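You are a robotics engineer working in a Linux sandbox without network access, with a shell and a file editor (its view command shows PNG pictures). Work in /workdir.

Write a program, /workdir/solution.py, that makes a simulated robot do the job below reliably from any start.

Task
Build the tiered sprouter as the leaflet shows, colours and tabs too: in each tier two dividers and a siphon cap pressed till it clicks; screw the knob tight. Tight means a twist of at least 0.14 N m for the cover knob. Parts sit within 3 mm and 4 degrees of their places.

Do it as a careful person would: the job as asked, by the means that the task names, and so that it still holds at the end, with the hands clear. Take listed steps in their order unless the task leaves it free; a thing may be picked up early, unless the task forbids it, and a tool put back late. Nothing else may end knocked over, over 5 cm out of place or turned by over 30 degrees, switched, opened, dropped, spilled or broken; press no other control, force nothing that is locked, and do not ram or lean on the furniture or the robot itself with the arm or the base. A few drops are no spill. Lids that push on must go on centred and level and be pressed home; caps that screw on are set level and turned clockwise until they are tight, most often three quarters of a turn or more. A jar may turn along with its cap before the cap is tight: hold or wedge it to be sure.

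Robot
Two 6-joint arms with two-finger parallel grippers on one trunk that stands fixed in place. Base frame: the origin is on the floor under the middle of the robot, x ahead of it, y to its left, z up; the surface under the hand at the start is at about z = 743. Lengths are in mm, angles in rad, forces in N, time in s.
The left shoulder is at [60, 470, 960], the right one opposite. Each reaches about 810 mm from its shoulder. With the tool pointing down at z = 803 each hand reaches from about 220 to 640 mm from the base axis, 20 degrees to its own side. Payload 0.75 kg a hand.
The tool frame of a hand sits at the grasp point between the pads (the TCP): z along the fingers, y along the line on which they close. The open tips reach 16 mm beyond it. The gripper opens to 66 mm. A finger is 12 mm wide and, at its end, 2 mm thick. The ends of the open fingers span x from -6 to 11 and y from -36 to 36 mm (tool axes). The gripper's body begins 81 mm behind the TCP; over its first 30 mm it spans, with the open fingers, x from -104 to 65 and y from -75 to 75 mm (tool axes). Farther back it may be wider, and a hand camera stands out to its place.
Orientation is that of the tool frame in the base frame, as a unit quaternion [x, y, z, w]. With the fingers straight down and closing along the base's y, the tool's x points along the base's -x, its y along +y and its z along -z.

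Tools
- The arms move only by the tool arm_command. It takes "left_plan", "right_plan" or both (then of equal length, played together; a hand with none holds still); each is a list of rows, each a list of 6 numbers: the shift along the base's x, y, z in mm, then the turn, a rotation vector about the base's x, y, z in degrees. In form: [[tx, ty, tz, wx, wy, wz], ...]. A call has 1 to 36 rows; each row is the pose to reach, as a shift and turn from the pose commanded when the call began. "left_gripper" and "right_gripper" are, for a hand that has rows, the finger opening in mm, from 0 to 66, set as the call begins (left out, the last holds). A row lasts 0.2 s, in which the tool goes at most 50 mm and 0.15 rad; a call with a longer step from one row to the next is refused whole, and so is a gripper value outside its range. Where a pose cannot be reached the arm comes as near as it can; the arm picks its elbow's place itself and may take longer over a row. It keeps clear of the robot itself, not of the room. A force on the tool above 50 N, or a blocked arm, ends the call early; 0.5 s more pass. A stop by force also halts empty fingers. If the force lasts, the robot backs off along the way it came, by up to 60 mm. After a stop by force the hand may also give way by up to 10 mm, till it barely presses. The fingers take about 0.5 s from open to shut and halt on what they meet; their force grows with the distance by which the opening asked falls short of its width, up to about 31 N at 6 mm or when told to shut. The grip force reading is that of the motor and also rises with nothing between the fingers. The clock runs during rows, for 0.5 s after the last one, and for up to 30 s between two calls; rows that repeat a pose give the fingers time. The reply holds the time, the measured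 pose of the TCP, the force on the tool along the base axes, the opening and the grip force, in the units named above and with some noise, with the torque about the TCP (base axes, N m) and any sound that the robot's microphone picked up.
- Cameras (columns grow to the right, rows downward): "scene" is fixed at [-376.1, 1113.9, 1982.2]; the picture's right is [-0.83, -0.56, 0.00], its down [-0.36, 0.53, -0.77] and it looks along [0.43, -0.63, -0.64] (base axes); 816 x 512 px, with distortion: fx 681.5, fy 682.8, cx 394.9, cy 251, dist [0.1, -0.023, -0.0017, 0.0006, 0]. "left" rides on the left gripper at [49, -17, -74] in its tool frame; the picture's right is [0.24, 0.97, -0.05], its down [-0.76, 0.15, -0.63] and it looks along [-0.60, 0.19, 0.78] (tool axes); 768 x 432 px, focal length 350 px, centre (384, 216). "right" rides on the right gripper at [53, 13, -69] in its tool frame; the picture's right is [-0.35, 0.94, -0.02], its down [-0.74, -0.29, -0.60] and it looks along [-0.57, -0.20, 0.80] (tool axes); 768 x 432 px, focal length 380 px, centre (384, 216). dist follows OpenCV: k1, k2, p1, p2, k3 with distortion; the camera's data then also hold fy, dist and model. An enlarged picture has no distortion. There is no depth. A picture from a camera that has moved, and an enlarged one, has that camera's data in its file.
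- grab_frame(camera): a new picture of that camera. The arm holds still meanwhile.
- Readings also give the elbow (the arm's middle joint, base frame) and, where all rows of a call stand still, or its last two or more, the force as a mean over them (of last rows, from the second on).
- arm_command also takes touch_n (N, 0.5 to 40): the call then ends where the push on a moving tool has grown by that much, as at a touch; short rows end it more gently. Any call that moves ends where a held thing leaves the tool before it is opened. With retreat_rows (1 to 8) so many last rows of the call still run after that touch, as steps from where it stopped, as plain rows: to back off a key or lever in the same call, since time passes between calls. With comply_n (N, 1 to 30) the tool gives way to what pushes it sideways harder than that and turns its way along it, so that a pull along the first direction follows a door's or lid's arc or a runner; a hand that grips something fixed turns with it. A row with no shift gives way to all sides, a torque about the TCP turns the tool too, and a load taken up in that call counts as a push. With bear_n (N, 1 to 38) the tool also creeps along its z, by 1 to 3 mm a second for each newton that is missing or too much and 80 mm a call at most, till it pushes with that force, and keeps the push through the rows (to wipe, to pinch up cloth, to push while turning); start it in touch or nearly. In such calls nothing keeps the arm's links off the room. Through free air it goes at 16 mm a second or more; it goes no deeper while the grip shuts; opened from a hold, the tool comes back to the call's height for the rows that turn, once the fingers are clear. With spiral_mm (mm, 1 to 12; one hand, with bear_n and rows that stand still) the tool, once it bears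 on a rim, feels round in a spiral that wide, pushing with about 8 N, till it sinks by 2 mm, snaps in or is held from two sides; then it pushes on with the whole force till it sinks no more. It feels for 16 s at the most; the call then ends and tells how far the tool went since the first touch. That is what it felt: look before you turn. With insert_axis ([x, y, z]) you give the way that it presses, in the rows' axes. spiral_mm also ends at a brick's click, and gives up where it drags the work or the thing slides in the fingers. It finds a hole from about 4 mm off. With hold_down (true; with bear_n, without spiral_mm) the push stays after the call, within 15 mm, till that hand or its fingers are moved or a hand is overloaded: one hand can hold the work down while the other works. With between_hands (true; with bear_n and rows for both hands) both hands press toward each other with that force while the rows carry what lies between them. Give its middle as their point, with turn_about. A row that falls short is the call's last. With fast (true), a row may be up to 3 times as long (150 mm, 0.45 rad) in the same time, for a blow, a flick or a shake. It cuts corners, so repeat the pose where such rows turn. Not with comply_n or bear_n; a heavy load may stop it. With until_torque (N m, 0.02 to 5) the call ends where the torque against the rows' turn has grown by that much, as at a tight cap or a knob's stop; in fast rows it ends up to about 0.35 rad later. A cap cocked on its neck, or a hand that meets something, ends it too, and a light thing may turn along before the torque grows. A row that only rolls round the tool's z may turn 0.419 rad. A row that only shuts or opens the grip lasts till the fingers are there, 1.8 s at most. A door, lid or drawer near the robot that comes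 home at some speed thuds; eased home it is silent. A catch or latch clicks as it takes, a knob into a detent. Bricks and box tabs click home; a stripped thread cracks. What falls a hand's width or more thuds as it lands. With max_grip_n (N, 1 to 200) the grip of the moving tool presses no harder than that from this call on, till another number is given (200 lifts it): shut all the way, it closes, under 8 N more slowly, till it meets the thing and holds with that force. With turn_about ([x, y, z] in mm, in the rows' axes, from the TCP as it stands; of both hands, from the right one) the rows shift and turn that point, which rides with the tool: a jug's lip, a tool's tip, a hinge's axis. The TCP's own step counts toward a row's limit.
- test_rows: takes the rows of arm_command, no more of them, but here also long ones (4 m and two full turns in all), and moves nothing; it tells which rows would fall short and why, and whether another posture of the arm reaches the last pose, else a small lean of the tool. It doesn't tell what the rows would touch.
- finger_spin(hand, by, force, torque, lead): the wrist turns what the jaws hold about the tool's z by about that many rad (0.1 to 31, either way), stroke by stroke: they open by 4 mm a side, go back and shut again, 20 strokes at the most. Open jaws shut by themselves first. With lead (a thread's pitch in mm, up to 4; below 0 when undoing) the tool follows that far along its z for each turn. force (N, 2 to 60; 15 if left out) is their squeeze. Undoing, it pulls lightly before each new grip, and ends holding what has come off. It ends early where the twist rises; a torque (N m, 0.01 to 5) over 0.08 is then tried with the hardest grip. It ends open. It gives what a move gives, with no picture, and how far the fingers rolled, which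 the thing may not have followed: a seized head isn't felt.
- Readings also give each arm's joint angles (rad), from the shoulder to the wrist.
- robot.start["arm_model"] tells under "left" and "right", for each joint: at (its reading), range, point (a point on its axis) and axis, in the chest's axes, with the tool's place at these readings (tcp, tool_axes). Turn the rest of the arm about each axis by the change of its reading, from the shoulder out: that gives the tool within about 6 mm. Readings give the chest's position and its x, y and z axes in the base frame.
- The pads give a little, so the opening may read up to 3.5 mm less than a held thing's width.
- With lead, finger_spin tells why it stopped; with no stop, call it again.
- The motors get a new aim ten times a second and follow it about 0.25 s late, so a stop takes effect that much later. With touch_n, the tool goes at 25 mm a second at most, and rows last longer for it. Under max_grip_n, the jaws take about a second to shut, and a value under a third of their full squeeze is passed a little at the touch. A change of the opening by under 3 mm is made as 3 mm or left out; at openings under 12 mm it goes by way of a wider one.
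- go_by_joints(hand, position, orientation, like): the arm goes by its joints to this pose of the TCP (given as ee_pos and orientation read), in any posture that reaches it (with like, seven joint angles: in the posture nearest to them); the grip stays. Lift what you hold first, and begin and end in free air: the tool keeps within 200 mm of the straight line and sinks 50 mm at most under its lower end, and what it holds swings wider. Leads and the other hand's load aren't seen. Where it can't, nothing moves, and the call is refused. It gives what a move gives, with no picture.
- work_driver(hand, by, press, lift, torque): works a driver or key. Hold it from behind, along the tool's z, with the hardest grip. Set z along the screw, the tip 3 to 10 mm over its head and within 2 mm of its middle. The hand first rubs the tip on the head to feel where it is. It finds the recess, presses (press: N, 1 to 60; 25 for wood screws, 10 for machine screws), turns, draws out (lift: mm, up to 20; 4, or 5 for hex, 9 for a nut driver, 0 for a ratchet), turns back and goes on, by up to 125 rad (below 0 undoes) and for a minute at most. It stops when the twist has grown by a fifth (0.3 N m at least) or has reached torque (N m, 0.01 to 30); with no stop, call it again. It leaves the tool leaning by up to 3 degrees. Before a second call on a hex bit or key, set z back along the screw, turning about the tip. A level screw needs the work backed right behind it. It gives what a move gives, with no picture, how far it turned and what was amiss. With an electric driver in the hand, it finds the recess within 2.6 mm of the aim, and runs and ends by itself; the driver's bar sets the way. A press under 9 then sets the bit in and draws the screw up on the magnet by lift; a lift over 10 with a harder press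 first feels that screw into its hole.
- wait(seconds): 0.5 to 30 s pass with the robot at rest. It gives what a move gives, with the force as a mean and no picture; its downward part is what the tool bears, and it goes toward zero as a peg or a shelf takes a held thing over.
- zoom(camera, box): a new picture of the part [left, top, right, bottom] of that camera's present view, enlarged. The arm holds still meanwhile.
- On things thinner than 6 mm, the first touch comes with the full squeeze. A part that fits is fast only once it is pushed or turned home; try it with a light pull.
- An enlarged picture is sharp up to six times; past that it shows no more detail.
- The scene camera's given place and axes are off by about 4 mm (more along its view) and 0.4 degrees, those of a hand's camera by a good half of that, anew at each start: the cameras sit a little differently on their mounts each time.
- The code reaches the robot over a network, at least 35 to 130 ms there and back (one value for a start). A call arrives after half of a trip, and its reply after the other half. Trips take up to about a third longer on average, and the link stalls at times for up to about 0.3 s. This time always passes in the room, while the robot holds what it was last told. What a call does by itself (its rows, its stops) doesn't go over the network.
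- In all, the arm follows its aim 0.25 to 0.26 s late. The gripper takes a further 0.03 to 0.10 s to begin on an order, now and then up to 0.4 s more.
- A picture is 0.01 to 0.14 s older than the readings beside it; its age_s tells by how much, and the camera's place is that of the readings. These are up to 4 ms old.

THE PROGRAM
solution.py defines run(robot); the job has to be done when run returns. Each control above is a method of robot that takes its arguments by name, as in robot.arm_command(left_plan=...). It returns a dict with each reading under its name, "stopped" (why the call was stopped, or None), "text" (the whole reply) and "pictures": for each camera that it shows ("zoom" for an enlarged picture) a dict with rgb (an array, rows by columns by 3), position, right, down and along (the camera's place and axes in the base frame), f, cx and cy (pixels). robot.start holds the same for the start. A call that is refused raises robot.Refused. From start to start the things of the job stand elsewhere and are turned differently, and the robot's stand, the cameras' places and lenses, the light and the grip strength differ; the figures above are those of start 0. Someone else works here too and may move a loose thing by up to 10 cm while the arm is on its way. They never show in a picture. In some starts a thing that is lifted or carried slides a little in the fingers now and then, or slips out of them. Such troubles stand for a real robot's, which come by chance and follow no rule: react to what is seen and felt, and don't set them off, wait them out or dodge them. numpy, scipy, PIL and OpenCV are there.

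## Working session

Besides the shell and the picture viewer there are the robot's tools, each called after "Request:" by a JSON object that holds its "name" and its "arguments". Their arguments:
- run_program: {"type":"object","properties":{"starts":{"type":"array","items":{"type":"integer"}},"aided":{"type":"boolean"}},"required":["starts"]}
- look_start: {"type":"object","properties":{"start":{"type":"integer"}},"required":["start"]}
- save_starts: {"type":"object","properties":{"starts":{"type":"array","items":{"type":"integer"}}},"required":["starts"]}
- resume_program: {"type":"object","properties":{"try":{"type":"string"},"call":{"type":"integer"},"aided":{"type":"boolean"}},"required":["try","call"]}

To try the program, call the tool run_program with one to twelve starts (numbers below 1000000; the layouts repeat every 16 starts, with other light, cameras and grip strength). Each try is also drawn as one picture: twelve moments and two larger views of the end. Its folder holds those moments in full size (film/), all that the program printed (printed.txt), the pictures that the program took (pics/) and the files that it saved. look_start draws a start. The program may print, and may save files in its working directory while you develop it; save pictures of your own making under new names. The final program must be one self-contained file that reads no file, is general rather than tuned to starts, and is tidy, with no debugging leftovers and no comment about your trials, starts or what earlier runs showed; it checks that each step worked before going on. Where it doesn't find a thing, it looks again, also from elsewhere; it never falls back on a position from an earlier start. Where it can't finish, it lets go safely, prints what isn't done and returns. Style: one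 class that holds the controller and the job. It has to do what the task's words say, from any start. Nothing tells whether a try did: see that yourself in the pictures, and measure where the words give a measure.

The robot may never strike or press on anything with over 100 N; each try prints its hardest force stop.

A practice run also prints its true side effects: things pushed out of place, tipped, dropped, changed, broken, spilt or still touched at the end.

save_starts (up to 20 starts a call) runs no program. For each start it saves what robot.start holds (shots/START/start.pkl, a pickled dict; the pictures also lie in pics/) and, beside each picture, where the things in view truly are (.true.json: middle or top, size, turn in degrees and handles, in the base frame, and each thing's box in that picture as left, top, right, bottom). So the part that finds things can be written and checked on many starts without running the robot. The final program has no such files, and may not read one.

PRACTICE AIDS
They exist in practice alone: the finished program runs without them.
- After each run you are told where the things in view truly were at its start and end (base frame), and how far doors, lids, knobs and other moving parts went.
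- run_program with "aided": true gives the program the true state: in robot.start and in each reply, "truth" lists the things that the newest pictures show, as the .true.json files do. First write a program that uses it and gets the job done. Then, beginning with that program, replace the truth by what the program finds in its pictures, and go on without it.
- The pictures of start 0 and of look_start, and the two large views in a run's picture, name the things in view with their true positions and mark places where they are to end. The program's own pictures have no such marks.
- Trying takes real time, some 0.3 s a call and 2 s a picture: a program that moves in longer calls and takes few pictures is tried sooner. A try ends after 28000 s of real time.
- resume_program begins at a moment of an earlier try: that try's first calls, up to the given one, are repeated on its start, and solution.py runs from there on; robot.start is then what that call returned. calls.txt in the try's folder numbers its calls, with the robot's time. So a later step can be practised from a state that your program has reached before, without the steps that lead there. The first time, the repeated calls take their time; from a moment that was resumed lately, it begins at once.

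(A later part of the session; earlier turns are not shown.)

```bash
cd /workdir && ls && wc -l dev/*.py && cat mk.sh && cat dev/p1*.py
```

```text
dev
mk.sh
pics
runs
shots
solution.py
start0
tmp
   129 dev/dbg.py
   126 dev/fit0.py
    72 dev/kin.py
   454 dev/p1.py
   442 dev/p2.py
   228 dev/p3.py
   143 dev/p4.py
   420 dev/p5.py
   128 dev/p6.py
  2142 total
#!/bin/bash
# mk.sh final | mk.sh [main code] [resume snapshot]
cd /workdir
if [ "$1" = final ]; then cat dev/p[1-9].py > solution.py; else
cat dev/p[1-9].py dev/dbg.py > solution.py
python3 - "${1:-b.build()}" "$2" >> solution.py <<'P'
import sys,os
print('MAIN =',repr(sys.argv[1])); print('RESUME =',repr(os.path.abspath(sys.argv[2]) if sys.argv[2] else None))
P
cp solution.py tmp/sol.py
fi
python3 -c "import runpy; runpy.run_path('solution.py')"
"""Builds the tiered sprouter.

Wire models of the parts are fitted to the hand cameras' pictures. One Kalman filter holds the parts' poses, their
common size and the errors of both arms and cameras. One hand sets each part in while the other one watches from the
side. Lengths are in mm, angles in rad; poses are 4 x 4 matrices, and a part's origin is the middle of its underside.
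"""
from types import SimpleNamespace as Record

import cv2
import numpy as np
from numpy import pi, radians
from numpy.linalg import inv, norm
from scipy.spatial import ConvexHull
from scipy.spatial.transform import Rotation

X, Y, Z = 0, 1, 2


# ---------------------------------------------------------------- geometry

def turn(axis, angle):
    """Rotations about a coordinate axis, one for each angle."""
    pose = np.zeros(np.shape(angle) + (4, 4))
    i, j = (axis + 1) % 3, (axis + 2) % 3
    pose[..., axis, axis] = pose[..., 3, 3] = 1
    pose[..., i, i] = pose[..., j, j] = np.cos(angle)
    pose[..., j, i] = np.sin(angle)
    pose[..., i, j] = -pose[..., j, i]
    return pose


def shift(x=0., y=0., z=0.):
    """Translations, one for each set of coordinates."""
    pose = np.zeros(np.broadcast(x, y, z).shape + (4, 4)) + np.eye(4)
    pose[..., X, 3], pose[..., Y, 3], pose[..., Z, 3] = x, y, z
    return pose


def rigid(axes, position):
    u, _, vt = np.linalg.svd(axes)
    pose = shift(*position)
    pose[:3, :3] = u @ vt
    return pose


def product(*factors):
    """All products of one pose from each factor."""
    poses = np.eye(4)[None]
    for factor in factors:
        poses = (poses[:, None] @ np.reshape(factor, (-1, 4, 4))).reshape(-1, 4, 4)
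    return poses


def nudged(pose, change):
    """The pose shifted by change[:3] and turned about its own origin by change[3:]."""
    moved = pose.copy()
    moved[:3, 3] += change[:3]
    moved[:3, :3] = cv2.Rodrigues(np.array(change[3:], float))[0] @ pose[:3, :3]
    return moved


def change_between(start, end):
    return np.r_[end[:3, 3] - start[:3, 3], Rotation.from_matrix(end[:3, :3] @ start[:3, :3].T).as_rotvec()]


def apply(pose, points):
    points = np.asarray(points, float)
    offset = pose[..., None, :3, 3] if points.ndim > 1 else pose[..., :3, 3]
    return points @ np.swapaxes(pose[..., :3, :3], -1, -2) + offset


def unit(vectors):
    return vectors / np.maximum(norm(vectors, axis=-1, keepdims=True), 1e-9)


def ramp(value, zero, one):
    return np.clip((value - zero) / (one - zero), 0, 1)


def around(count):
    return np.arange(count) * 2 * pi / count


def lean(pose):
    """Angle between a pose's z axis and the upward direction."""
    return np.arccos(np.clip(pose[..., Z, Z], -1, 1))


def twists(axes, points):
    """Columns (velocity at the room's origin, spin) of unit turns about the given axes through the given points."""
    return np.vstack([np.cross(points, axes).T, axes.T])


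def at_point(columns, point):
    """The same twists as columns (velocity at the point, spin)."""
    return np.vstack([columns[:3] + np.cross(columns[3:].T, point).T, columns[3:]])


# ---------------------------------------------------------------- arms

SHOULDERS = {'left': np.array([60., 470., 960.]), 'right': np.array([60., -470., 960.])}
UPPER_ARM, FOREARM, HAND = np.hypot(300, 59.55), 300., 199.7
CROOK = np.arctan2(59.55, 300)
STRETCH = 598.
JOINT_AXES = (Z, Y, Y, X, Y, X)
LOWEST_JOINTS = np.array([-2., -1.6, .2, -1.7, .3, -2.95])
HIGHEST_JOINTS = np.array([2., 1.19, 3.05, 1.7, 2.13, 2.95])
STIFFNESS = 1e3 * np.array([43, 265, 227, 78, 37, 10])
OPEN = 66.
TIP = np.array([3.4, 0., 16.])
DOWN = turn(Y, pi)
BULK = np.array([[0, y, -94, 22] for y in (-60, -30, 0, 30, 60)] + [[0, 0, -135, 36], [0, 0, -190, 42], [-78, 0, -130, 36]])


def links(shoulder, joints):
    """Frames of the six joints and, last, of the tool."""
    q = np.moveaxis(joints, -1, 0)
    frames = [shift(*shoulder) @ turn(Z, q[0])]
    for step in (turn(Y, q[1] + CROOK), shift(z=UPPER_ARM) @ turn(Y, q[2] - CROOK - pi / 2),
                 shift(FOREARM) @ turn(X, q[3]), turn(Y, q[4]), turn(X, q[5]), turn(Y, pi / 2) @ shift(z=HAND)):
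        frames.append(frames[-1] @ step)
    return frames


def joint_twists(frames):
    return twists(np.array([frame[:3, axis] for frame, axis in zip(frames, JOINT_AXES)]),
                  np.array([frame[:3, 3] for frame in frames[:6]]))


def tool_slopes(frames):
    """How each joint shifts and turns the tool."""
    return at_point(joint_twists(frames), frames[-1][:3, 3])


def levers(frames):
    """How far the hand's weight hangs out from each joint, as a share of the most."""
    hand = apply(frames[-1], (0, 0, -140))
    arms = [frame[..., X, axis] * (frame[..., Y, 3] - hand[..., Y]) - frame[..., Y, axis] * (frame[..., X, 3] - hand[..., X])
            for frame, axis in zip(frames, JOINT_AXES)]
    return np.stack(arms, -1) / (600, 600, 300, 60, 60, 60)


def resting_lags(shoulder, joints):
    """Where each joint comes to rest against its command, having moved up and having moved down."""
    load = levers(links(shoulder, joints))
    return (1e-3 * ((-2.5, -8, -1.5, -2.5, -3.5, -3) + load * (0, 15, 0, 0, 0, 0)),
            1e-3 * ((2.5, 4, 8, 2.5, 4.5, 3) + load * (0, 48, 8, 0, 0, 0)))


def joints_for(shoulder, pose):
    """Joint angles for tool poses (as near as the arm's length allows), and the stretch that the poses ask for."""
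    wrist = pose[..., :3, 3] - HAND * pose[..., :3, Z] - shoulder
    stretch = norm(wrist, axis=-1)
    span = np.clip(stretch, 20, STRETCH + 4)
    waist = np.arctan2(wrist[..., Y], wrist[..., X])
    slope = np.arctan2(norm(wrist[..., :2], axis=-1), wrist[..., Z])
    slope -= np.arccos((UPPER_ARM ** 2 + span ** 2 - FOREARM ** 2) / (2 * UPPER_ARM * span))
    bend = np.arccos((span ** 2 - UPPER_ARM ** 2 - FOREARM ** 2) / (2 * UPPER_ARM * FOREARM))
    rest = turn(Y, pi / 2 - slope - bend) @ turn(Z, -waist) @ pose @ turn(Y, -pi / 2)
    return np.stack([waist, slope - CROOK, bend + CROOK, np.arctan2(rest[..., 1, 0], -rest[..., 2, 0]),
                     np.arccos(np.clip(rest[..., 0, 0], -1, 1)), np.arctan2(rest[..., 0, 1], rest[..., 0, 2])],
                    -1), stretch


def finger_section(depth, side):
    """Corners of a finger's cross-section at some depth from its tip, with the pad at y = 0."""
    wide = min(depth, 56)
    return [[x, side * y, TIP[Z] - depth] for x in (-1.6 - .4 * wide, 8.5 + .28 * wide)
            for y in (.08 * depth, 2.1 + .44 * wide)]


def hand_spheres(opening, camera):
    """Middles (in the tool frame) and radii of spheres that cover the fingers, the gripper's body and its cameras."""
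    spheres = [*BULK, [*apply(camera, (0, 0, -9)), 15]]
    for side in (-1, 1):
        for depth in (0, 4, 8, 13, 19, 26, 34, 44, 56, 70):
            corners = np.array(finger_section(depth, side)) + (0, side * opening / 2, 0)
            spheres += [[*point, 0] for point in (*corners, (corners[1] + corners[3]) / 2)]
    return np.array(spheres)


# ---------------------------------------------------------------- the parts, at their nominal size

def rounded(half_x, half_y, radius, z, x=0.):
    """Outline of a rectangle with round corners, anticlockwise from above."""
    return np.array([[x + sx * (half_x - radius) + radius * np.cos(a), sy * (half_y - radius) + radius * np.sin(a), z]
                     for k, (sx, sy) in enumerate([(1, 1), (-1, 1), (-1, -1), (1, -1)])
                     for a in np.linspace(0, pi / 2, 5) + k * pi / 2])


def circle(radius, z, x=0., count=40):
    return np.c_[x + radius * np.cos(around(count)), radius * np.sin(around(count)), np.full(count, z)]


def lathe(*profile, x=0., count=40):
    return np.vstack([circle(radius, z, x, count) for radius, z in profile])


def slab(half_x, half_y, radius, low, high, bevel, x=0.):
    """Corner points of a block with round corners and bevelled edges."""
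    steps = [(bevel * (1 - np.cos(a)), bevel * (1 - np.sin(a))) for a in radians([0, 30, 60, 90])]
    return np.vstack([rounded(half_x - inset, half_y - inset, max(radius - inset, .01), z, x)
                      for inset, rise in steps for z in (low + rise, high - rise)])


def block(xs, ys, zs):
    return np.array([[x, y, z] for x in xs for y in ys for z in zs], float)


def tray(half_x, half_y, wall, low, floor, high):
    """Floor and four walls as blocks."""
    xs, ys = (3.5 - half_x, half_x - 3.5), (3.5 - half_y, half_y - 3.5)
    return ([block((1.8 - half_x, half_x - 1.8), (1.8 - half_y, half_y - 1.8), (low, floor))]
            + [block(xs, (side * half_y, side * (half_y - wall)), (low, high)) for side in (-1, 1)]
            + [block((side * half_x, side * (half_x - wall)), ys, (low, high)) for side in (-1, 1)])


def outline(points, tone=None, sure=True):
    """The silhouette of a convex body. Edges that are not sure may be missing in a good picture."""
    return Record(points=points, closed=True, convex=True, tone=tone, sure=sure)


def border(points, tone=None, sure=True, closed=True):
    """A line on a surface, with the tone (the part's own if left out) on its left-hand side."""
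    return Record(points=np.array(points, float), closed=closed, convex=False, tone=tone, sure=sure)


def shape(name, edges, solids, margin=-.5, ridges=None, **traits):
    """A model: edges to look for, and convex solids that hide things (grown by the margin) and stand in the way."""
    faces = [np.unique(ConvexHull(points).equations.round(5), axis=0) for points in solids]
    corners = np.vstack(solids)
    return Record(name=name, edges=edges, solids=solids, margin=margin, ridges=ridges, planes=np.vstack(faces), corners=corners,
                  starts=np.cumsum([0] + [len(planes) for planes in faces[:-1]]), height=corners[:, Z].max(),
                  radius=norm(corners - (0, 0, corners[:, Z].max() / 2), axis=1).max(), **traits)


def pinches(places, tilts):
    """Poses of the fingertips with their lowest point at the places, closing along their y and tilted about it."""
    tilts = radians(tilts)
    return product(places, shift(z=5 * abs(np.sin(tilts))) @ turn(Y, tilts), DOWN)


def finger(side):
    line = np.array([[15.5, 17.1, -19], [8.2, 2.2, 16.2], [8.7, 0, 16], [-1.5, 0, 16], [-13.8, 3.3, -19]]) * (1, side, 1)
    body = np.vstack([finger_section(depth, side) for depth in (0, 56, 75)])
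    return shape(f'finger {side}', [border(line[::side], closed=False)], [body], margin=1.5)


def gripper_body(camera):
    spheres = [sphere for sphere in hand_spheres(0, camera) if sphere[3]]
    return shape('gripper', [], [sphere[:3] + block(*[(-sphere[3], sphere[3])] * 3) for sphere in spheres])


BOTH_WAYS = turn(Z, [0, pi])
UPRIGHT = np.eye(4)
TILTS = (-32, -24, -16, -8, 0, 8, 16, 24, 32)
STEM_X, SLOT_X = 50.1, 24.
LABEL = block(np.linspace(-23, 23, 9), (-59.6,), np.linspace(11, 29, 5))
TAB = block(np.linspace(80, 90, 4), np.linspace(-16, 16, 8), (35.5,))

BASE = shape(
    'base',
    [border(rounded(77.6, 57.6, 5.6, 41.6)), border(rounded(72.9, 52.9, 3, 41.6)[::-1], sure=False),
     outline(np.vstack([slab(77.3, 57.3, 6, 0, 20, 6), slab(78, 58, 6, 20, 42, 1.5)]), sure=False)],
    tray(78, 58, 5, 4, 5, 42) + [block((-72, 72), (-52, 52), (0, 4))], ridges=tray(78, 58, 5, 42, 42, 42)[1:],
    stances=[UPRIGHT], twins=BOTH_WAYS, cell=2.5, yaws=around(90)[:45], gates=(), across=5.5, gape=26.,
    grips=pinches(product(BOTH_WAYS, [shift(0, 55.3, 19), shift(75.3, 0, 19) @ turn(Z, pi / 2)], BOTH_WAYS), TILTS))
TIER = shape(
    'tier',
    [outline(slab(75, 55, 6, 7.2, 40, 1)), outline(slab(71.3, 51.3, 4, 0, 7.4, 1)),
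     outline(slab(9.8, 19.8, 1.5, 31, 35, 1.5, 83), sure=False), border(circle(2, 22, STEM_X)[::-1], sure=False),
     border(rounded(74.8, 54.8, 5.8, 39.6), 'light', False), border(rounded(72.7, 52.7, 3.7, 39.6)[::-1], 'light', False)],
    tray(75, 55, 2.4, 6, 8, 40) + [block((-71, 71), (-51, 51), (0, 8)), block((74, 93), (-20, 20), (31, 35))],
    stances=[UPRIGHT], twins=UPRIGHT[None], cell=3., yaws=around(72), gates=(6,), across=2.4, gape=22.,
    grips=pinches(product([shift(0, 53.8, 19), shift(0, -53.8, 19), shift(-73.8, 0, 19) @ turn(Z, pi / 2)], BOTH_WAYS),
                  TILTS))
COVER = shape(
    'cover',
    [outline(slab(75, 55, 6, 6, 10, .3)), border(rounded(74.9, 54.9, 6, 10), 'light'),
     border(rounded(75, 55, 6, 6), 'crease', False), outline(slab(71.3, 51.3, 4, 0, 7, .5), sure=False)]
    + [border(rounded(1, 30, .01, 10, x)[::-1], sure=False) for x in (-56, -48, -40, 40, 48, 56)],
    [np.vstack([rounded(75, 55, 6, z) for z in (6, 10)]), block((-70, 70), (-50, 50), (0, 8)),
     lathe((11, 9), (11, 21), count=12), lathe((3.2, 20), (3.2, 31), count=8)],
    ridges=tray(75, 55, 5, 10, 10, 10)[1:],
    stances=[UPRIGHT], twins=BOTH_WAYS, cell=2.5, yaws=around(90)[:45], gates=(6,), across=22., gape=42.,
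    grips=pinches(turn(Z, around(16)) @ shift(z=11.5), TILTS[1:-1]))
DIVIDER = shape(
    'divider',
    [border(rounded(2, 51.3, .01, 24)), outline(block((-2, 2), (-51.3, 51.3), (0, 24)), sure=False)],
    [block((-2, 2), (-51.3, 51.3), (0, 24))], ridges=[block((-2, 2), (-51.3, 51.3), (24,))],
    stances=[UPRIGHT], twins=BOTH_WAYS, cell=1.4, yaws=around(180)[:90], gates=(32, 18), across=4., gape=17.,
    grips=pinches(product(shift(0, (-16, 0, 16), 10), turn(Z, [-pi / 2, pi / 2])), TILTS))
CAP = shape(
    'cap',
    [outline(lathe((8, 0), (8, 17), (5, 20)), 'redder'), border(circle(4.3, 0), 'light'),
     border(circle(5, 20), 'crease'), border(circle(8, 17), 'crease')],
    [lathe((8, 0), (8, 17), (5, 20), count=12)],
    stances=[UPRIGHT, shift(-10, 0, 8) @ turn(Y, pi / 2), shift(z=20) @ DOWN], twins=None, cell=.8, yaws=around(24),
    gates=(12,), across=16., gape=30., grips=pinches(turn(Z, around(16)) @ shift(z=10), TILTS))
KNOB = shape(
    'knob',
    [outline(lathe((15, 4.7), (15, 15.8), (14.6, 17.4), (13.4, 18.6), (11.8, 19)))],
    [lathe((15, 4.7), (15, 17), (13, 19), count=12), lathe((9, 0), (9, 5), count=8)],
    stances=[UPRIGHT, shift(-10, 0, 15) @ turn(Y, pi / 2), shift(z=19) @ DOWN], twins=None, cell=1., yaws=around(24),
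    gates=(10,), across=30., gape=48., grips=pinches(turn(Z, around(16)) @ shift(z=6), TILTS) @ shift(TIP[X]))
FINGERS = {side: finger(side) for side in (-1, 1)}


def depth_in(model, points):
    """How far points in the model's frame lie outside its solids (a lower bound; below zero inside)."""
    heights = points @ model.planes[:, :3].T + model.planes[:, 3]
    return np.maximum.reduceat(heights, model.starts, axis=-1).min(-1)


def hidden_by(model, points, eye):
    """Which points the model's solids hide from the eye (or from an eye each); all in the model's frame."""
    normals, offsets = model.planes[:, :3], model.planes[:, 3] - model.margin
    near, far = points @ normals.T + offsets, eye @ normals.T + offsets
    crossing = near / (near - far + 1e-12)
    enters = np.maximum.reduceat(np.where(near > 0, np.where(far > 0, 2, crossing), 0), model.starts, axis=1)
    leaves = np.minimum.reduceat(np.where((near <= 0) & (far > 0), crossing, 1), model.starts, axis=1)
    return (enters < leaves).any(1)


# ---------------------------------------------------------------- pictures

HUES = {'green': (105, 22, .3), 'yellow': (46, 12, .52), 'orange': (22, 11, .52), 'red': (-3, 15, .5),
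        'dark green': (115, 50, .14), 'greenish': (108, 63, .14)}


def tone_measures(rgb, tone):
    """For each pixel: how surely it has the tone (0 to 1), and a value that drops where the tone ends."""
    hue, saturation, value = np.moveaxis(cv2.cvtColor(np.ascontiguousarray(rgb, 'f4'), cv2.COLOR_RGB2HSV), -1, 0)
    if tone == 'white':
        return ramp(saturation, .42, .26) * ramp(value, 25, 50), .6 * np.log(value + 20) - saturation
    if tone in ('light', 'crease'):
        return np.ones_like(value), np.log(value + 10)
    if tone == 'redder':
        redness = np.log((rgb[..., 0] + 4) / (rgb[..., 1] + 4))
        return ramp(redness, .25, .5), .7 * redness
    if tone in ('black', 'dark'):
        return ramp(value / (1 if tone == 'black' else 2), 75, 50), -np.log(value + 10)
    middle, width, least = HUES[tone]
    off = abs((hue - middle + 180) % 360 - 180)
    return (ramp(off, width + 3, width - 3) * ramp(saturation, least - .08, least + .08) * ramp(value, 12, 30),
            saturation * value / (value + 10) * ramp(off, width + 14, width - 6))


def colour_gains(pictures):
    """Gains for red, green and blue that make the nearly grey parts of the pictures grey."""
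    colours = np.vstack([np.asarray(rgb, 'f4')[::6, ::6].reshape(-1, 3) for rgb in pictures])
    colours, gains = colours[(colours.min(1) > 50) & (colours.max(1) < 240)], np.ones(3, 'f4')
    for _ in range(3):
        greys = colours[(colours * gains).min(1) > .8 * (colours * gains).max(1)]
        if len(greys) > 200:
            gains = np.median(greys.mean(1, keepdims=True) / greys, 0)
    return gains


def project(view, points):
    """Pixels and camera coordinates of points in the room."""
    local = apply(inv(view.pose), points)
    return view.centre + view.f * local[..., :2] / np.maximum(local[..., 2:], 1), local


def in_picture(view, pixels, margin=3):
    return ((pixels > margin) & (pixels < np.array(view.size) - 1 - margin)).all(-1)


def toned(view, points, tone):
    """How surely the view shows the tone at each of the points in the room."""
    pixels = project(view, points)[0]
    return tone_measures(cv2.remap(view.rgb, pixels[None].astype('f4'), None, cv2.INTER_LINEAR), tone)[0][0]


def edge_points(model, eye, focal, spacing):
    """Points along the model's edges, so many pixels apart as seen from the eye: places, directions, edge numbers."""
    segments, numbers = [], []
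    for number, edge in enumerate(model.edges):
        points = edge.points
        if edge.convex:
            ahead = unit(np.clip(eye, points.min(0), points.max(0)) - eye)
            right = unit(np.cross(ahead, (.3, .5, .81)))
            local = (points - eye) @ np.array([right, np.cross(ahead, right), ahead]).T
            flat = 1000 * local[:, :2] / np.maximum(local[:, 2:], .1)
            points = points[cv2.convexHull(flat.astype('f4'), clockwise=True, returnPoints=False)[:, 0]]
        pairs = np.stack([points, np.roll(points, -1, 0)], 1)[:None if edge.closed else -1]
        segments.append(pairs)
        numbers += [number] * len(pairs)
    first, last = np.moveaxis(np.vstack(segments) - eye, 1, 0)
    lengths = norm(unit(first) - unit(last), axis=1) * focal + 1e-9
    ends = np.cumsum(lengths)
    along = np.arange(spacing / 2, ends[-1], np.clip(ends[-1] / 120, 1.5, spacing))
    i = np.searchsorted(ends, along)
    share = 1 - (ends[i] - along) / lengths[i]
    near, far = share * norm(first[i], axis=1), (1 - share) * norm(last[i], axis=1)
    steps = last[i] - first[i]
    return eye + first[i] + steps * (near / (near + far))[:, None], unit(steps), np.array(numbers)[i]


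def edge_evidence(rgb, pixels, normals, tones, reach):
    """Along each outward normal, pixel by pixel: how much it looks like the end of the tone, and where exactly."""
    steps = np.arange(-reach - 6, reach + 7)
    profile = 0
    for aside in (-1.6, 0, 1.6):
        grid = (pixels + aside * normals[:, ::-1] * (1, -1))[:, None] + normals[:, None] * steps[:, None]
        profile += cv2.remap(rgb, grid.astype('f4'), None, cv2.INTER_LINEAR, borderMode=cv2.BORDER_REPLICATE) / 3

    def at(values, offset):
        return values[:, 6 + offset:7 + offset + 2 * reach]

    slope = 2 * norm(np.gradient(profile, axis=1), axis=2)
    before, here, after = at(slope, -1), at(slope, 0), at(slope, 1)
    places = steps[6:-6] + np.clip((before - after) / (2 * np.minimum(before + after - 2 * here, -1e-3)), -.5, .5)
    sure, level = np.zeros((2,) + slope.shape)
    for tone in set(tones):
        sure[tones == tone], level[tones == tone] = tone_measures(profile[tones == tone], tone)
    drop = sum(weight * (at(level, -k) - at(level, k)) for k, weight in enumerate((.25, .25, .2, .1, .1, .1), 1))
    drop[tones == 'crease'] = abs(drop[tones == 'crease'])
    drop = np.clip(drop / np.clip(.8 * drop.max(1, keepdims=True), .12, .45), 0, 1)
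    peaks = (here >= before) & (here > after)
    return peaks * here ** 2 / (here ** 2 + 50) * np.maximum(at(sure, -4), at(sure, -2)) * drop ** 2, places


def best_slide(evidence, normals, reach):
    """The shift in the picture that brings most points of an outline onto edges."""
    width = 2 * (reach // 10) + 3
    spread = cv2.blur(cv2.dilate(evidence.astype('f4'), np.ones((1, width))), (width, 1))
    slides = np.mgrid[-reach:reach + 1:2, -reach:reach + 1:2].reshape(2, -1).T
    slides = slides[norm(slides, axis=1) <= reach]
    votes = spread[np.arange(len(normals)), np.rint(slides @ normals.T).astype(int) + reach].sum(1)
    return slides[np.argmax(votes * (1 - .2 * (slides ** 2).sum(1) / reach ** 2))]


def support(weights, normals):
    """The share of an outline that was found, weighing the direction in which least of it was found."""
    if len(weights) < 8:
        return 0.
    facing = (normals @ np.array([np.cos(around(16)[:8]), np.sin(around(16)[:8])])) ** 4
    return (weights.mean() + ((weights @ facing + weights.mean()) / (facing.sum(0) + 1)).min()) / 2


def fill_hull(image, points, value):
    hull = cv2.convexHull(np.rint(np.clip(points, -4000, 4000) * 8).astype('i4'))
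    cv2.fillConvexPoly(image, hull, value, shift=3)


def from_above(view, image, low, high, cell, z):
    """The image as it would lie on the level z between two corners (x, y): rows run along x, columns along y."""
    x, y = np.meshgrid(np.arange(low[X], high[X], cell), np.arange(low[Y], high[Y], cell), indexing='ij')
    pixels = project(view, np.dstack([x, y, np.full_like(x, z)]))[0]
    return cv2.remap(image.astype('f4'), np.clip(pixels, -9, 9999).astype('f4'), None, cv2.INTER_LINEAR)
```

```bash
cd /workdir && cat dev/p2*.py
```

```text
MAP_LOW, MAP_HIGH, MAP_CELL = np.array([160., -600.]), np.array([800., 620.]), 4.
CELLS = np.dstack(np.meshgrid(*map(np.arange, MAP_LOW, MAP_HIGH, [MAP_CELL] * 2), indexing='ij'))
TABLE, BOARD = 1, 2
FORECOURT = block((0, 430), (-700, 700), (0,))[:, :2]
MIDDLE_PLACES = [(400, 220), (400, -240), (420, 10), (540, 220), (540, -220), (310, 250), (310, -270), (330, -10),
                 (580, -10)]
LEFT_PLACES = [(340, 390), (560, 370), (230, 430), (680, 300), (470, 520), (300, 170), (450, 330)]
RIGHT_PLACES = [(430, -410), (560, -390), (320, -450), (450, -540), (450, -300)]
WANDER = np.array([1.2, 1.2, 1.2, .005, .005, .005])
FEELERS = np.array([(0, 0), (0, 0), (0, 1), (0, -1), (1, 0), (-1, 0), (0, 0), (1.2, 1.2), (-1.2, -1.2), (1.2, -1.2),
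                    (-1.2, 1.2)])
ROLL, TIGHT = 2.65, .14
SKID = np.array([1, 1, 0, 0, 0, .01])
GRASP = np.array([1.5, .3, 2, .025, .04, .01])
SLIDE = np.array([.4, .03, .4, .002, .015, .002])


class GiveUp(Exception):
    """The job cannot go on."""


class Builder:
    """Finds the parts, plans the moves and builds the sprouter."""

    def __init__(self, robot):
        self.robot = robot
        self.state, self.covariance = np.zeros(0), np.zeros((0, 0))
        self.unknowns([.05])
        self.table = self.node(None, shift(z=743), (0, 0, 9, 0, 0, 0))
        self.board = self.node(self.table, shift(z=8.2), (0, 0, .5, 0, 0, 0))
        self.left, self.right = self.arms = [self.new_arm(name) for name in SHOULDERS]
        self.base = self.part('base', BASE, 'white')
        self.tiers = [self.part(f'{colour} tier', TIER, colour) for colour in ('green', 'yellow', 'orange')]
        self.cover = self.part('cover', COVER, 'white')
        self.dividers = [self.part(f'divider {n}', DIVIDER, 'white') for n in range(1, 7)]
        self.caps = [self.part(f'siphon cap {n}', CAP, 'red') for n in range(1, 4)]
        self.knob = self.part('knob', KNOB, 'greenish')
        self.large = [*self.tiers, self.cover, self.base]
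        self.parts = [*self.large, *self.dividers, *self.caps, self.knob]
        self.ground_votes = np.zeros((3, *CELLS.shape[:2]))
        self.area = block((420, 430), (-200, 200), (0,))[:, :2]
        self.reply, self.doubt, self.album, self.sounds = robot.start, 1., [], ''
        self.read(robot.start)

    # ------------------------------------------------------------ what is known

    def unknowns(self, deviations):
        """Adds entries to the filter's state and returns their indices."""
        at = np.arange(len(deviations)) + len(self.state)
        self.state = np.pad(self.state, (0, len(at)))
        self.covariance = np.pad(self.covariance, (0, len(at)))
        self.covariance[at, at] = np.square(deviations)
        return at

    def node(self, parent, home, deviations=(0,) * 6, name=None, **traits):
        """A frame that rides on its parent: at its home, but for six entries of the state."""
        at = self.unknowns(deviations)
        return Record(name=name or f'frame {at[0]}', parent=parent, home=home, at=at, **traits)

    def part(self, name, model, tone):
        return self.node(self.table, np.eye(4), name=name, model=model, tone=tone, sized=True, known=False,
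                         checked=False, disturbed=False, doubted=False, fitted=False)

    def new_arm(self, name):
        start, picture = self.robot.start, self.robot.start['pictures'][name]
        tool = rigid(Rotation.from_quat(start[f'{name}_orientation']).as_matrix(), start[f'{name}_ee_pos'])
        mount = inv(tool) @ rigid(np.transpose([picture[k] for k in ('right', 'down', 'along')]), picture['position'])
        ray = unit(TIP - mount[:3, 3])
        side = unit(np.cross((0, 1, 0), ray))
        arm = self.node(None, np.eye(4), WANDER, name, shoulder=SHOULDERS[name], joints=None, aim=None, held=None,
                        bound_for=[],
                        bias=np.zeros((2, 6)), opening=OPEN, width=OPEN, force=np.zeros(3), f=picture['f'],
                        gains=colour_gains([picture['rgb']]),
                        gaze=rigid(np.transpose([side, np.cross(ray, side), ray]), mount[:3, 3]))
        arm.errors = self.unknowns([.015, .015, .02, .05, .05, .05] + [0, .01, .01, .005, .005, 0] + [8, 8, 8])
        arm.camera = self.node(arm, mount, (1.8, 1.8, 2.2, .003, .003, .003))
        arm.fingers = {side: self.node(arm, np.eye(4), (.3, .2, .3, 0, 0, 0), model=model, tone='black', sized=False)
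                       for side, model in FINGERS.items()}
        arm.body = self.node(arm, np.eye(4), model=gripper_body(mount), sized=False)
        return arm

    def size(self, thing=None):
        """The parts' size against the nominal one."""
        return 1 + self.state[0] if thing is None or thing.sized else 1.

    def sized(self, poses):
        poses = np.array(poses)
        poses[..., :3, 3] *= self.size()
        return poses

    def frame(self, node):
        """A node's pose in the room, and the twist that each entry of the state gives it."""
        outer, motion = np.eye(4), np.zeros((6, len(self.state)))
        if node.parent:
            outer, motion = self.frame(node.parent)
        elif node in self.arms:
            offsets, sag, stand = np.split(self.state[node.errors], [6, 12])
            frames = links(node.shoulder + stand, node.joints + offsets + sag * node.load)
            outer, columns = frames[-1], joint_twists(frames)
            motion[:, node.errors] = np.c_[columns, columns * node.load, np.eye(6, 3)]
        pose = outer @ nudged(node.home, self.state[node.at])
        motion[:3, node.at[:3]] = outer[:3, :3]
        motion[:, node.at[3:]] = twists(outer[:3, :3].T, pose[:3, 3])
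        return pose, motion

    def pose(self, node):
        return self.frame(node)[0]

    def placing(self, thing, pose=None):
        """Takes the model's points into the room."""
        return (self.pose(thing) if pose is None else pose) @ np.diag([self.size(thing)] * 3 + [1])

    def middle(self, thing, pose=None):
        return apply(self.placing(thing, pose), (0, 0, thing.model.height / 2))

    def level(self, surface):
        return self.pose(surface)[Z, 3]

    def put(self, thing, parent, pose, deviations, pivot=None):
        """From now on the thing rides on the parent, about at this pose."""
        thing.parent, thing.home, thing.known = parent, inv(self.pose(parent)) @ pose, True
        self.state[thing.at] = self.covariance[thing.at] = self.covariance[:, thing.at] = 0
        self.loosen(thing, deviations, pivot)

    def loosen(self, thing, deviations, pivot=None):
        """The thing may have shifted, and turned about the pivot or its middle, by so much (in its parent's axes)."""
        pivot = self.middle(thing) if pivot is None else pivot
        lever = (self.pose(thing)[:3, 3] - pivot) @ self.pose(thing.parent)[:3, :3]
        spread = np.eye(6)
        spread[:3, 3:] = np.cross(np.eye(3), lever).T
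        spread *= deviations
        self.covariance[np.ix_(thing.at, thing.at)] += spread @ spread.T

    def anchor(self, thing, camera):
        """The thing's place on the ground was taken from the camera's, so it shares the errors of that."""
        (pose, own), (eye, motion) = self.frame(thing), self.frame(camera)
        slopes = at_point(own - motion, self.middle(thing))
        ray = pose[:3, 3] - eye[:3, 3]
        slopes = np.vstack([slopes[:2] - np.outer(ray[:2] / ray[Z], slopes[Z]), slopes[5]])
        at, mixing = thing.at[[X, Y, 5]], np.eye(len(self.state))
        mixing[at] = 2 * mixing[at] - np.linalg.solve(slopes[:, at], slopes)
        self.covariance = mixing @ self.covariance @ mixing.T

    def remember(self, thing):
        return self.state.copy(), self.covariance.copy(), thing.parent, thing.home, getattr(thing, 'known', True)

    def recall(self, thing, memory):
        state, covariance, thing.parent, thing.home, thing.known = memory
        self.state, self.covariance = state.copy(), covariance.copy()

    def known(self, things=None):
        return [thing for thing in (self.parts if things is None else things) if thing.known]

    # ------------------------------------------------------------ seeing

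    def look(self, arm, things=(), margin=15.):
        """A picture of the arm's camera, enlarged round the things."""
        view = Record(arm=arm, reply=self.reply, pose=self.pose(arm.camera), f=arm.f, centre=np.array([384., 216.]),
                      size=(768, 432))
        box = None
        if things:
            pixels, local = project(view, np.vstack([apply(self.placing(t), t.model.corners) for t in things]))
            pad = margin * view.f / np.maximum(local[:, 2:], 30)
            low, high = np.clip([(pixels - pad).min(0), (pixels + pad).max(0)], 0, view.size)
            half = view.centre * max(.2, *((high - low) / view.size))
            middle = np.clip((low + high) / 2, half, view.size - half)
            if half[0] < 350:
                box = np.rint([*(middle - half), *(middle + half)]).astype(int).tolist()
        reply = self.robot.zoom(camera=arm.name, box=box) if box else self.robot.grab_frame(camera=arm.name)
        picture = reply['pictures']['zoom' if box else arm.name]
        view.rgb = cv2.GaussianBlur(np.asarray(picture['rgb'], 'f4'), (0, 0), .7) * arm.gains
        view.f, view.size = picture['f'], view.rgb.shape[1::-1]
        view.centre = np.array([picture['cx'], picture['cy']]) - .5
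        return view

    def occluders(self, view):
        fingers = [finger for arm in self.arms for finger in arm.fingers.values()]
        return [*self.known(), *fingers, self.other(view.arm).body]

    def in_sight(self, view, points, but=None):
        """Which points of the room lie in the picture with nothing known in front of them."""
        view.pose = self.pose(view.arm.camera)
        eye = view.pose[:3, 3]
        pixels, local = project(view, points)
        seen = in_picture(view, pixels) & (local[:, Z] > 10)
        rays = unit(points - eye)
        for other in self.occluders(view):
            placing = self.placing(other)
            passing = norm(np.cross(rays[seen], placing[:3, 3] - eye), axis=1)
            if other is not but and (passing < 1.5 * other.model.radius).any():
                seen[seen] = ~hidden_by(other.model, apply(inv(placing), points[seen]), apply(inv(placing), eye))
        return seen

    def sight(self, view, thing):
        """The points of the thing's edges that the view should show."""
        placing, edges = self.placing(thing), thing.model.edges
        eye = apply(inv(placing), self.pose(view.arm.camera)[:3, 3])
        points, directions, numbers = edge_points(thing.model, eye, view.f, 6)
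        seen = self.in_sight(view, apply(placing, points), None if thing.sized else thing)
        sure, convex = np.array([(edge.sure, edge.convex) for edge in edges])[numbers].T
        tones = np.array([edge.tone or thing.tone for edge in edges])[numbers]
        loose = thing.parent in (self.table, self.board)
        if thing.model is DIVIDER and not loose:
            sure = convex
        if thing.model is KNOB and not loose:
            tones[:] = 'dark'
        if thing.model is TIER and loose:
            facing = abs((np.cross(directions, (0, 0, 1)) * unit(eye - points)).sum(1))
            sure &= (facing > .45) | (points[:, Z] > TIER.height - 2)
        backed = hidden_by(thing.model, points, 2 * points - eye)
        useless = np.where(backed, convex, np.isin(tones, ('light', 'crease')))
        sure, seen = sure & ~useless, seen & ~useless
        pixels, onward = (project(view, apply(placing, p[seen]))[0] for p in (points, points + .1 * directions))
        return Record(view=view, thing=thing, points=points[seen], pixels=pixels, numbers=numbers[seen],
                      normals=unit(onward - pixels)[:, ::-1] * (-1, 1), sure=sure[seen], share=seen[sure].mean(),
                      tones=tones[seen])

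    def slopes(self, sight):
        """How far the sight's points now lie along their normals, how that changes with the state, and px per mm."""
        view, size = sight.view, self.size(sight.thing)
        (pose, own), (view.pose, camera) = self.frame(sight.thing), self.frame(view.arm.camera)
        places = apply(pose, sight.points * size)
        pixels, local = project(view, places)
        scale = view.f / np.maximum(local[:, Z], 1)
        pull = np.c_[sight.normals, -(sight.normals * (pixels - view.centre)).sum(1) / view.f]
        pull = pull * scale[:, None] @ view.pose[:3, :3].T
        slopes = np.c_[pull, np.cross(places, pull)] @ (own - camera)
        slopes[:, 0] = sight.thing.sized * (pull * (places - pose[:3, 3])).sum(1) / size
        return ((pixels - sight.pixels) * sight.normals).sum(1), slopes, scale

    def match(self, sight, most):
        """Notes the likeliest edges near each point of a sight, as far out as it may be wrong."""
        slopes = self.slopes(sight)[1][::4]
        doubt = np.sqrt(((slopes @ self.covariance) * slopes).sum(1).max())
        sight.reach = int(min(most, 3 * doubt + 7)) // 2 * 2
        evidence, places = edge_evidence(sight.view.rgb, sight.pixels, sight.normals, sight.tones, sight.reach)
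        evidence[~sight.sure] *= most < 10
        sight.slide = sight.normals @ best_slide(evidence, sight.normals, sight.reach) if most > 20 else 0
        best = np.argsort(-evidence, 1)[:, :5]
        sight.evidence, sight.places = np.take_along_axis(evidence, best, 1), np.take_along_axis(places, best, 1)

    def fit(self, thing, views, guess=0):
        """Updates the filter so that the thing's model lies on the views' edges, and tells how well it does."""
        prior, self.state = self.state, self.state + guess
        for most in (48, 16, 8, 4):
            sights = [sight for sight in (self.sight(view, thing) for view in views) if sight.sure.sum() > 7]
            if not sights:
                return Record(quality=0., score=0., share=0., surprise=0., sights=[])
            for sight in sights:
                self.match(sight, most)
            for step, narrowing in enumerate((3, 4, 5, 6.5)):
                normal, pull = 0, 0
                for sight in sights:
                    moved, slopes, scale = self.slopes(sight)
                    blur = np.hypot(max(sight.reach / narrowing, .9), .12 * scale)
                    misses = sight.places - moved[:, None]
                    offsets = misses - np.reshape(sight.slide, (-1, 1)) * (step == 0)
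                    odds = sight.evidence * np.exp(-.5 * (offsets / blur[:, None]) ** 2)
                    total = odds.sum(1)
                    sight.weights = 1.12 * total / (total + .12)
                    variance = self.doubt ** 2 + blur ** 2 / 2 + (.25 * scale) ** 2
                    trust = sight.weights * min(1, 70 / len(total)) / variance
                    normal = normal + slopes.T @ (slopes * trust[:, None])
                    pull = pull + slopes.T @ (trust * (odds * misses).sum(1) / (total + 1e-9))
                used = np.flatnonzero(np.diag(normal))
                square = np.ix_(used, used)
                gain = inv(np.eye(len(used)) + normal[square] @ self.covariance[square])
                force = gain @ (pull + normal @ (self.state - prior))[used]
                self.state = prior + self.covariance[:, used] @ force
        surprise = force @ self.covariance[square] @ force
        shrunk = self.covariance - self.covariance[:, used] @ gain @ normal[square] @ self.covariance[used]
        self.covariance = (shrunk + shrunk.T) / 2
        counts = np.array([min(sight.sure.sum(), 60) for sight in sights]) + 1e-9
        supports = [support(sight.weights[sight.sure], sight.normals[sight.sure]) for sight in sights]
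        return Record(quality=np.average(supports, weights=counts), surprise=surprise, sights=sights,
                      score=np.mean(np.concatenate([sight.weights for sight in sights])),
                      share=max(sight.share for sight in sights))

    def track(self, thing, views, slack=None, least=.6, guess=0):
        """Looks for the thing close to where it is thought to be. Nothing is learnt unless it is found."""
        memory = self.remember(thing)
        if slack is not None:
            self.loosen(thing, slack, apply(self.pose(thing.parent), TIP) if thing.parent in self.arms else None)
        result = self.fit(thing, views, guess)
        found = max(result.quality, result.score - .2) > least and result.surprise < 30
        if not found:
            self.recall(thing, memory)
        return found

    def track_held(self, thing, views, slack=1.):
        """Tracks a thing in the fingers, also if it has slid down or swung between them."""
        if self.track(thing, views, slack * SLIDE, .6):
            return True
        arm, memory, results = thing.parent, self.remember(thing), []
        tips = self.pose(arm) @ shift(*TIP)
        down = unit(-tips[Z, :3] * (1, 0, 1))
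        slides = product(shift(*np.outer(down, (0, 6, 12, 18))), turn(Y, (0, -.2, .2)))
        for pose in tips @ slides @ inv(tips) @ self.pose(thing):
            self.put(thing, arm, pose, GRASP * 1.5, tips[:3, 3])
            result = self.fit(thing, views)
            results.append(((result.quality + result.score) / 2 - result.surprise / 200, self.remember(thing)))
            self.recall(thing, memory)
        quality, memory = max(results, key=lambda result: result[0])
        if quality > .5:
            self.recall(thing, memory)
        return quality > .5

    def relocate(self, thing, view, radius=70.):
        """Tracks a thing that the view may show farther from its place than a fit reaches."""
        stance = shift(z=(self.level(thing) - self.level(self.resting(thing)[0])) / self.size())
        for found in self.spot(view, thing, stance, self.middle(thing), radius)[:1]:
            (pose, own), camera = self.frame(thing), self.frame(view.arm.camera)[1]
            miss = min((change_between(pose, found @ twin) for twin in BOTH_WAYS), key=lambda miss: abs(miss[5]))
            slopes = at_point(own - camera, pose[:3, 3])
            spread = slopes @ self.covariance @ slopes.T + np.diag(np.square((3, 3, 6, .2, .2, .05)))
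            return self.track(thing, [view], least=.72, guess=self.covariance @ slopes.T @ np.linalg.solve(spread, miss))
        return None

    def resting(self, thing):
        """The surface on which a loose thing is expected, and by how much its height and its lean may differ."""
        if thing.model.twins is None:
            return self.board, 6., .25 if thing.model is KNOB else .05
        if thing is self.base:
            return self.table, .5, .002
        return (self.board, 7., .06) if thing.disturbed else (self.board, .5, .002)

    def try_poses(self, thing, view, poses, slack=4., least=.7, share=.45):
        """Fits a loose thing from each of the poses and keeps the best fit, if it is good. Returns the good fits."""
        memory, results = self.remember(thing), []
        surface, rise, tipped = self.resting(thing)
        for pose in poses:
            self.put(thing, surface, pose, (slack, slack, rise, tipped, tipped, min(slack / thing.model.radius, .25)))
            self.anchor(thing, view.arm.camera)
            result = self.fit(thing, [view])
            result.memory, result.pose = self.remember(thing), self.pose(thing)
            self.recall(thing, memory)
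            if min(result.quality, result.score + .2) > least and result.surprise < 30 and result.share > share:
                results.append(result)
        results.sort(key=lambda result: -result.score)
        if results:
            self.recall(thing, results[0].memory)
        return results

    def uncovered(self, view, but=None):
        """Mask of the pixels that show neither a finger nor a known thing."""
        view.pose = self.pose(view.arm.camera)
        mask = np.ones(view.size[::-1], 'u1')
        for thing in self.occluders(view):
            if thing is not but:
                placing = self.placing(thing)
                for solid in thing.model.solids:
                    pixels, local = project(view, apply(placing, solid))
                    if local[:, Z].min() > 0 or thing.parent is view.arm:
                        fill_hull(mask, pixels, 0)
        return cv2.erode(mask, np.ones((5, 5)))

    def likeness(self, view, thing, free):
        """For each pixel: from 1 where it looks like the thing to -1 where it doesn't. White counts by contrast."""
        sure, level = tone_measures(view.rgb, thing.tone)
        width = int(14 * view.f / (view.pose[Z, 3] - self.level(self.board))) | 1
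        if thing.model is DIVIDER:
            sure = sure * ramp(cv2.morphologyEx(level, cv2.MORPH_TOPHAT, np.ones((width, width))), .08, .3)
        elif thing.tone == 'white':
            nearby, count = (cv2.blur(image.astype('f4'), (3 * width // 2,) * 2) for image in (level * free, free))
            sure = sure * ramp(level - nearby / (count + 1e-6), -.04, .04)
        return (2 * sure - 1) * free

    def spot(self, view, thing, stance, near=None, radius=150.):
        """Poses, best first, in which the thing would explain a patch of the view, resting in this stance."""
        model, cell, ground = thing.model, thing.model.cell, self.level(self.resting(thing)[0])
        likeness = self.likeness(view, thing, self.uncovered(view, thing))
        eye = view.pose[:3, 3]
        near, radius = (eye[:2], 1.5 * (eye[Z] - ground)) if near is None else (near[:2], radius)
        low, high = np.maximum(near - radius, MAP_LOW), np.minimum(near + radius, MAP_HIGH)
        if (high - low).min() < 20:
            return []
        yaws = model.yaws[:1] if model.twins is None and abs(stance[Z, Z]) > .9 else model.yaws
        turned = turn(Z, yaws) @ self.sized(stance)
        solids = [apply(self.placing(thing, turned), solid) for solid in model.ridges or model.solids]
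        z = ground + max(solid[..., Z].max() for solid in solids)
        half, tile = int((1.15 * model.radius + 1.3 * min(model.height, 30)) / cell), int(100 / cell)
        flat = from_above(view, cv2.blur(likeness, (2, 2)), low - half * cell, high + half * cell, cell, z)
        scores, which = np.zeros((2, len(flat) - 2 * half, flat.shape[1] - 2 * half))
        for i, j in np.mgrid[:len(scores):tile, :scores.shape[1]:tile].reshape(2, -1).T:
            patch = flat[i:i + tile + 2 * half, j:j + tile + 2 * half]
            place = np.array([*(low + cell * (np.array([i, j]) + np.array(patch.shape) / 2 - half)), ground])
            for k in range(len(yaws)):
                inside = np.zeros((2 * half + 1,) * 2, 'f4')
                for solid in solids:
                    rays = solid[k] + place - eye
                    shadow = (eye + rays * ((z - eye[Z]) / rays[:, 2:]) - place)[:, :2]
                    fill_hull(inside, shadow[:, ::-1] / cell + half, 1)
                if (patch > 0).sum() < .3 * inside.sum():
                    break
                rim = cv2.dilate(inside, np.ones((7, 7))) - inside
                score = cv2.matchTemplate(patch, .6 * inside / inside.sum() - .4 * rim / rim.sum(), cv2.TM_CCORR)
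                here = np.s_[i:i + tile, j:j + tile]
                which[here][score > scores[here]] = k
                scores[here] = np.maximum(score, scores[here])
        poses = []
        while scores.max() > .33 and len(poses) < 9:
            peak = np.unravel_index(scores.argmax(), scores.shape)
            k = int(which[peak])
            poses.append(shift(*(low + cell * np.array(peak)), ground) @ turned[k])
            footprint = np.vstack([solid[k] for solid in solids])[:, None] * 1.5 + circle(4, 0, count=6)
            fill_hull(scores, (footprint.reshape(-1, 3)[:, :2] / cell + peak)[:, ::-1], 0)
        return poses

    def discover(self, view, things, near=None, radius=150.):
        """Looks all over the view for those of the things that aren't known."""
        for kind in {(thing.model.name, thing.tone): thing for thing in things if not thing.known}.values():
            missing = [t for t in things if t.model is kind.model and t.tone == kind.tone and not t.known]
            poses = [pose for stance in kind.model.stances for pose in self.spot(view, kind, stance, near, radius)]
            failures = 0
            while missing and poses and failures < 3:
                close = [norm(self.middle(kind, pose) - self.middle(kind, poses[0])) < 12 for pose in poses]
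                rivals = [pose for pose, is_close in zip(poses, close) if is_close]
                poses = [pose for pose, is_close in zip(poses, close) if not is_close]
                if self.try_poses(missing[0], view, rivals, share=.6 if kind.tone == 'white' else .5):
                    missing.pop(0)
                else:
                    failures += 1

    def map_ground(self, view):
        """Notes where the view shows bare table, bare board or something else."""
        free = self.uncovered(view)
        z = self.level(self.table) + 4
        rgb = from_above(view, cv2.blur(view.rgb, (3, 3)), MAP_LOW, MAP_HIGH, MAP_CELL, z) + 1
        distance = norm(CELLS - view.pose[:2, 3], axis=2) / (view.pose[Z, 3] - z)
        seen = (from_above(view, free, MAP_LOW, MAP_HIGH, MAP_CELL, z) > .99) & (distance < 1.4)
        warmth = np.log(rgb[..., 0] / rgb[..., 2])
        inner = seen & (CELLS[..., X] > 340) & (self.beyond(CELLS) < 60)
        if inner.sum() < 500:
            return
        grey = np.median(rgb[inner & (warmth < np.percentile(warmth[inner], 5) + .12)], 0)
        warmth -= np.log(grey[0] / grey[2])
        light = rgb.sum(2) / grey.sum()
        kind = np.where((abs(warmth) < .16) & (light > .55) & (light < 1.5), TABLE,
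                        np.where((warmth > .2) & (warmth < .9) & (light > .8), BOARD, 0))
        for k, votes in enumerate(self.ground_votes):
            votes += (seen & (kind == k)) / (1 + distance ** 2)
```

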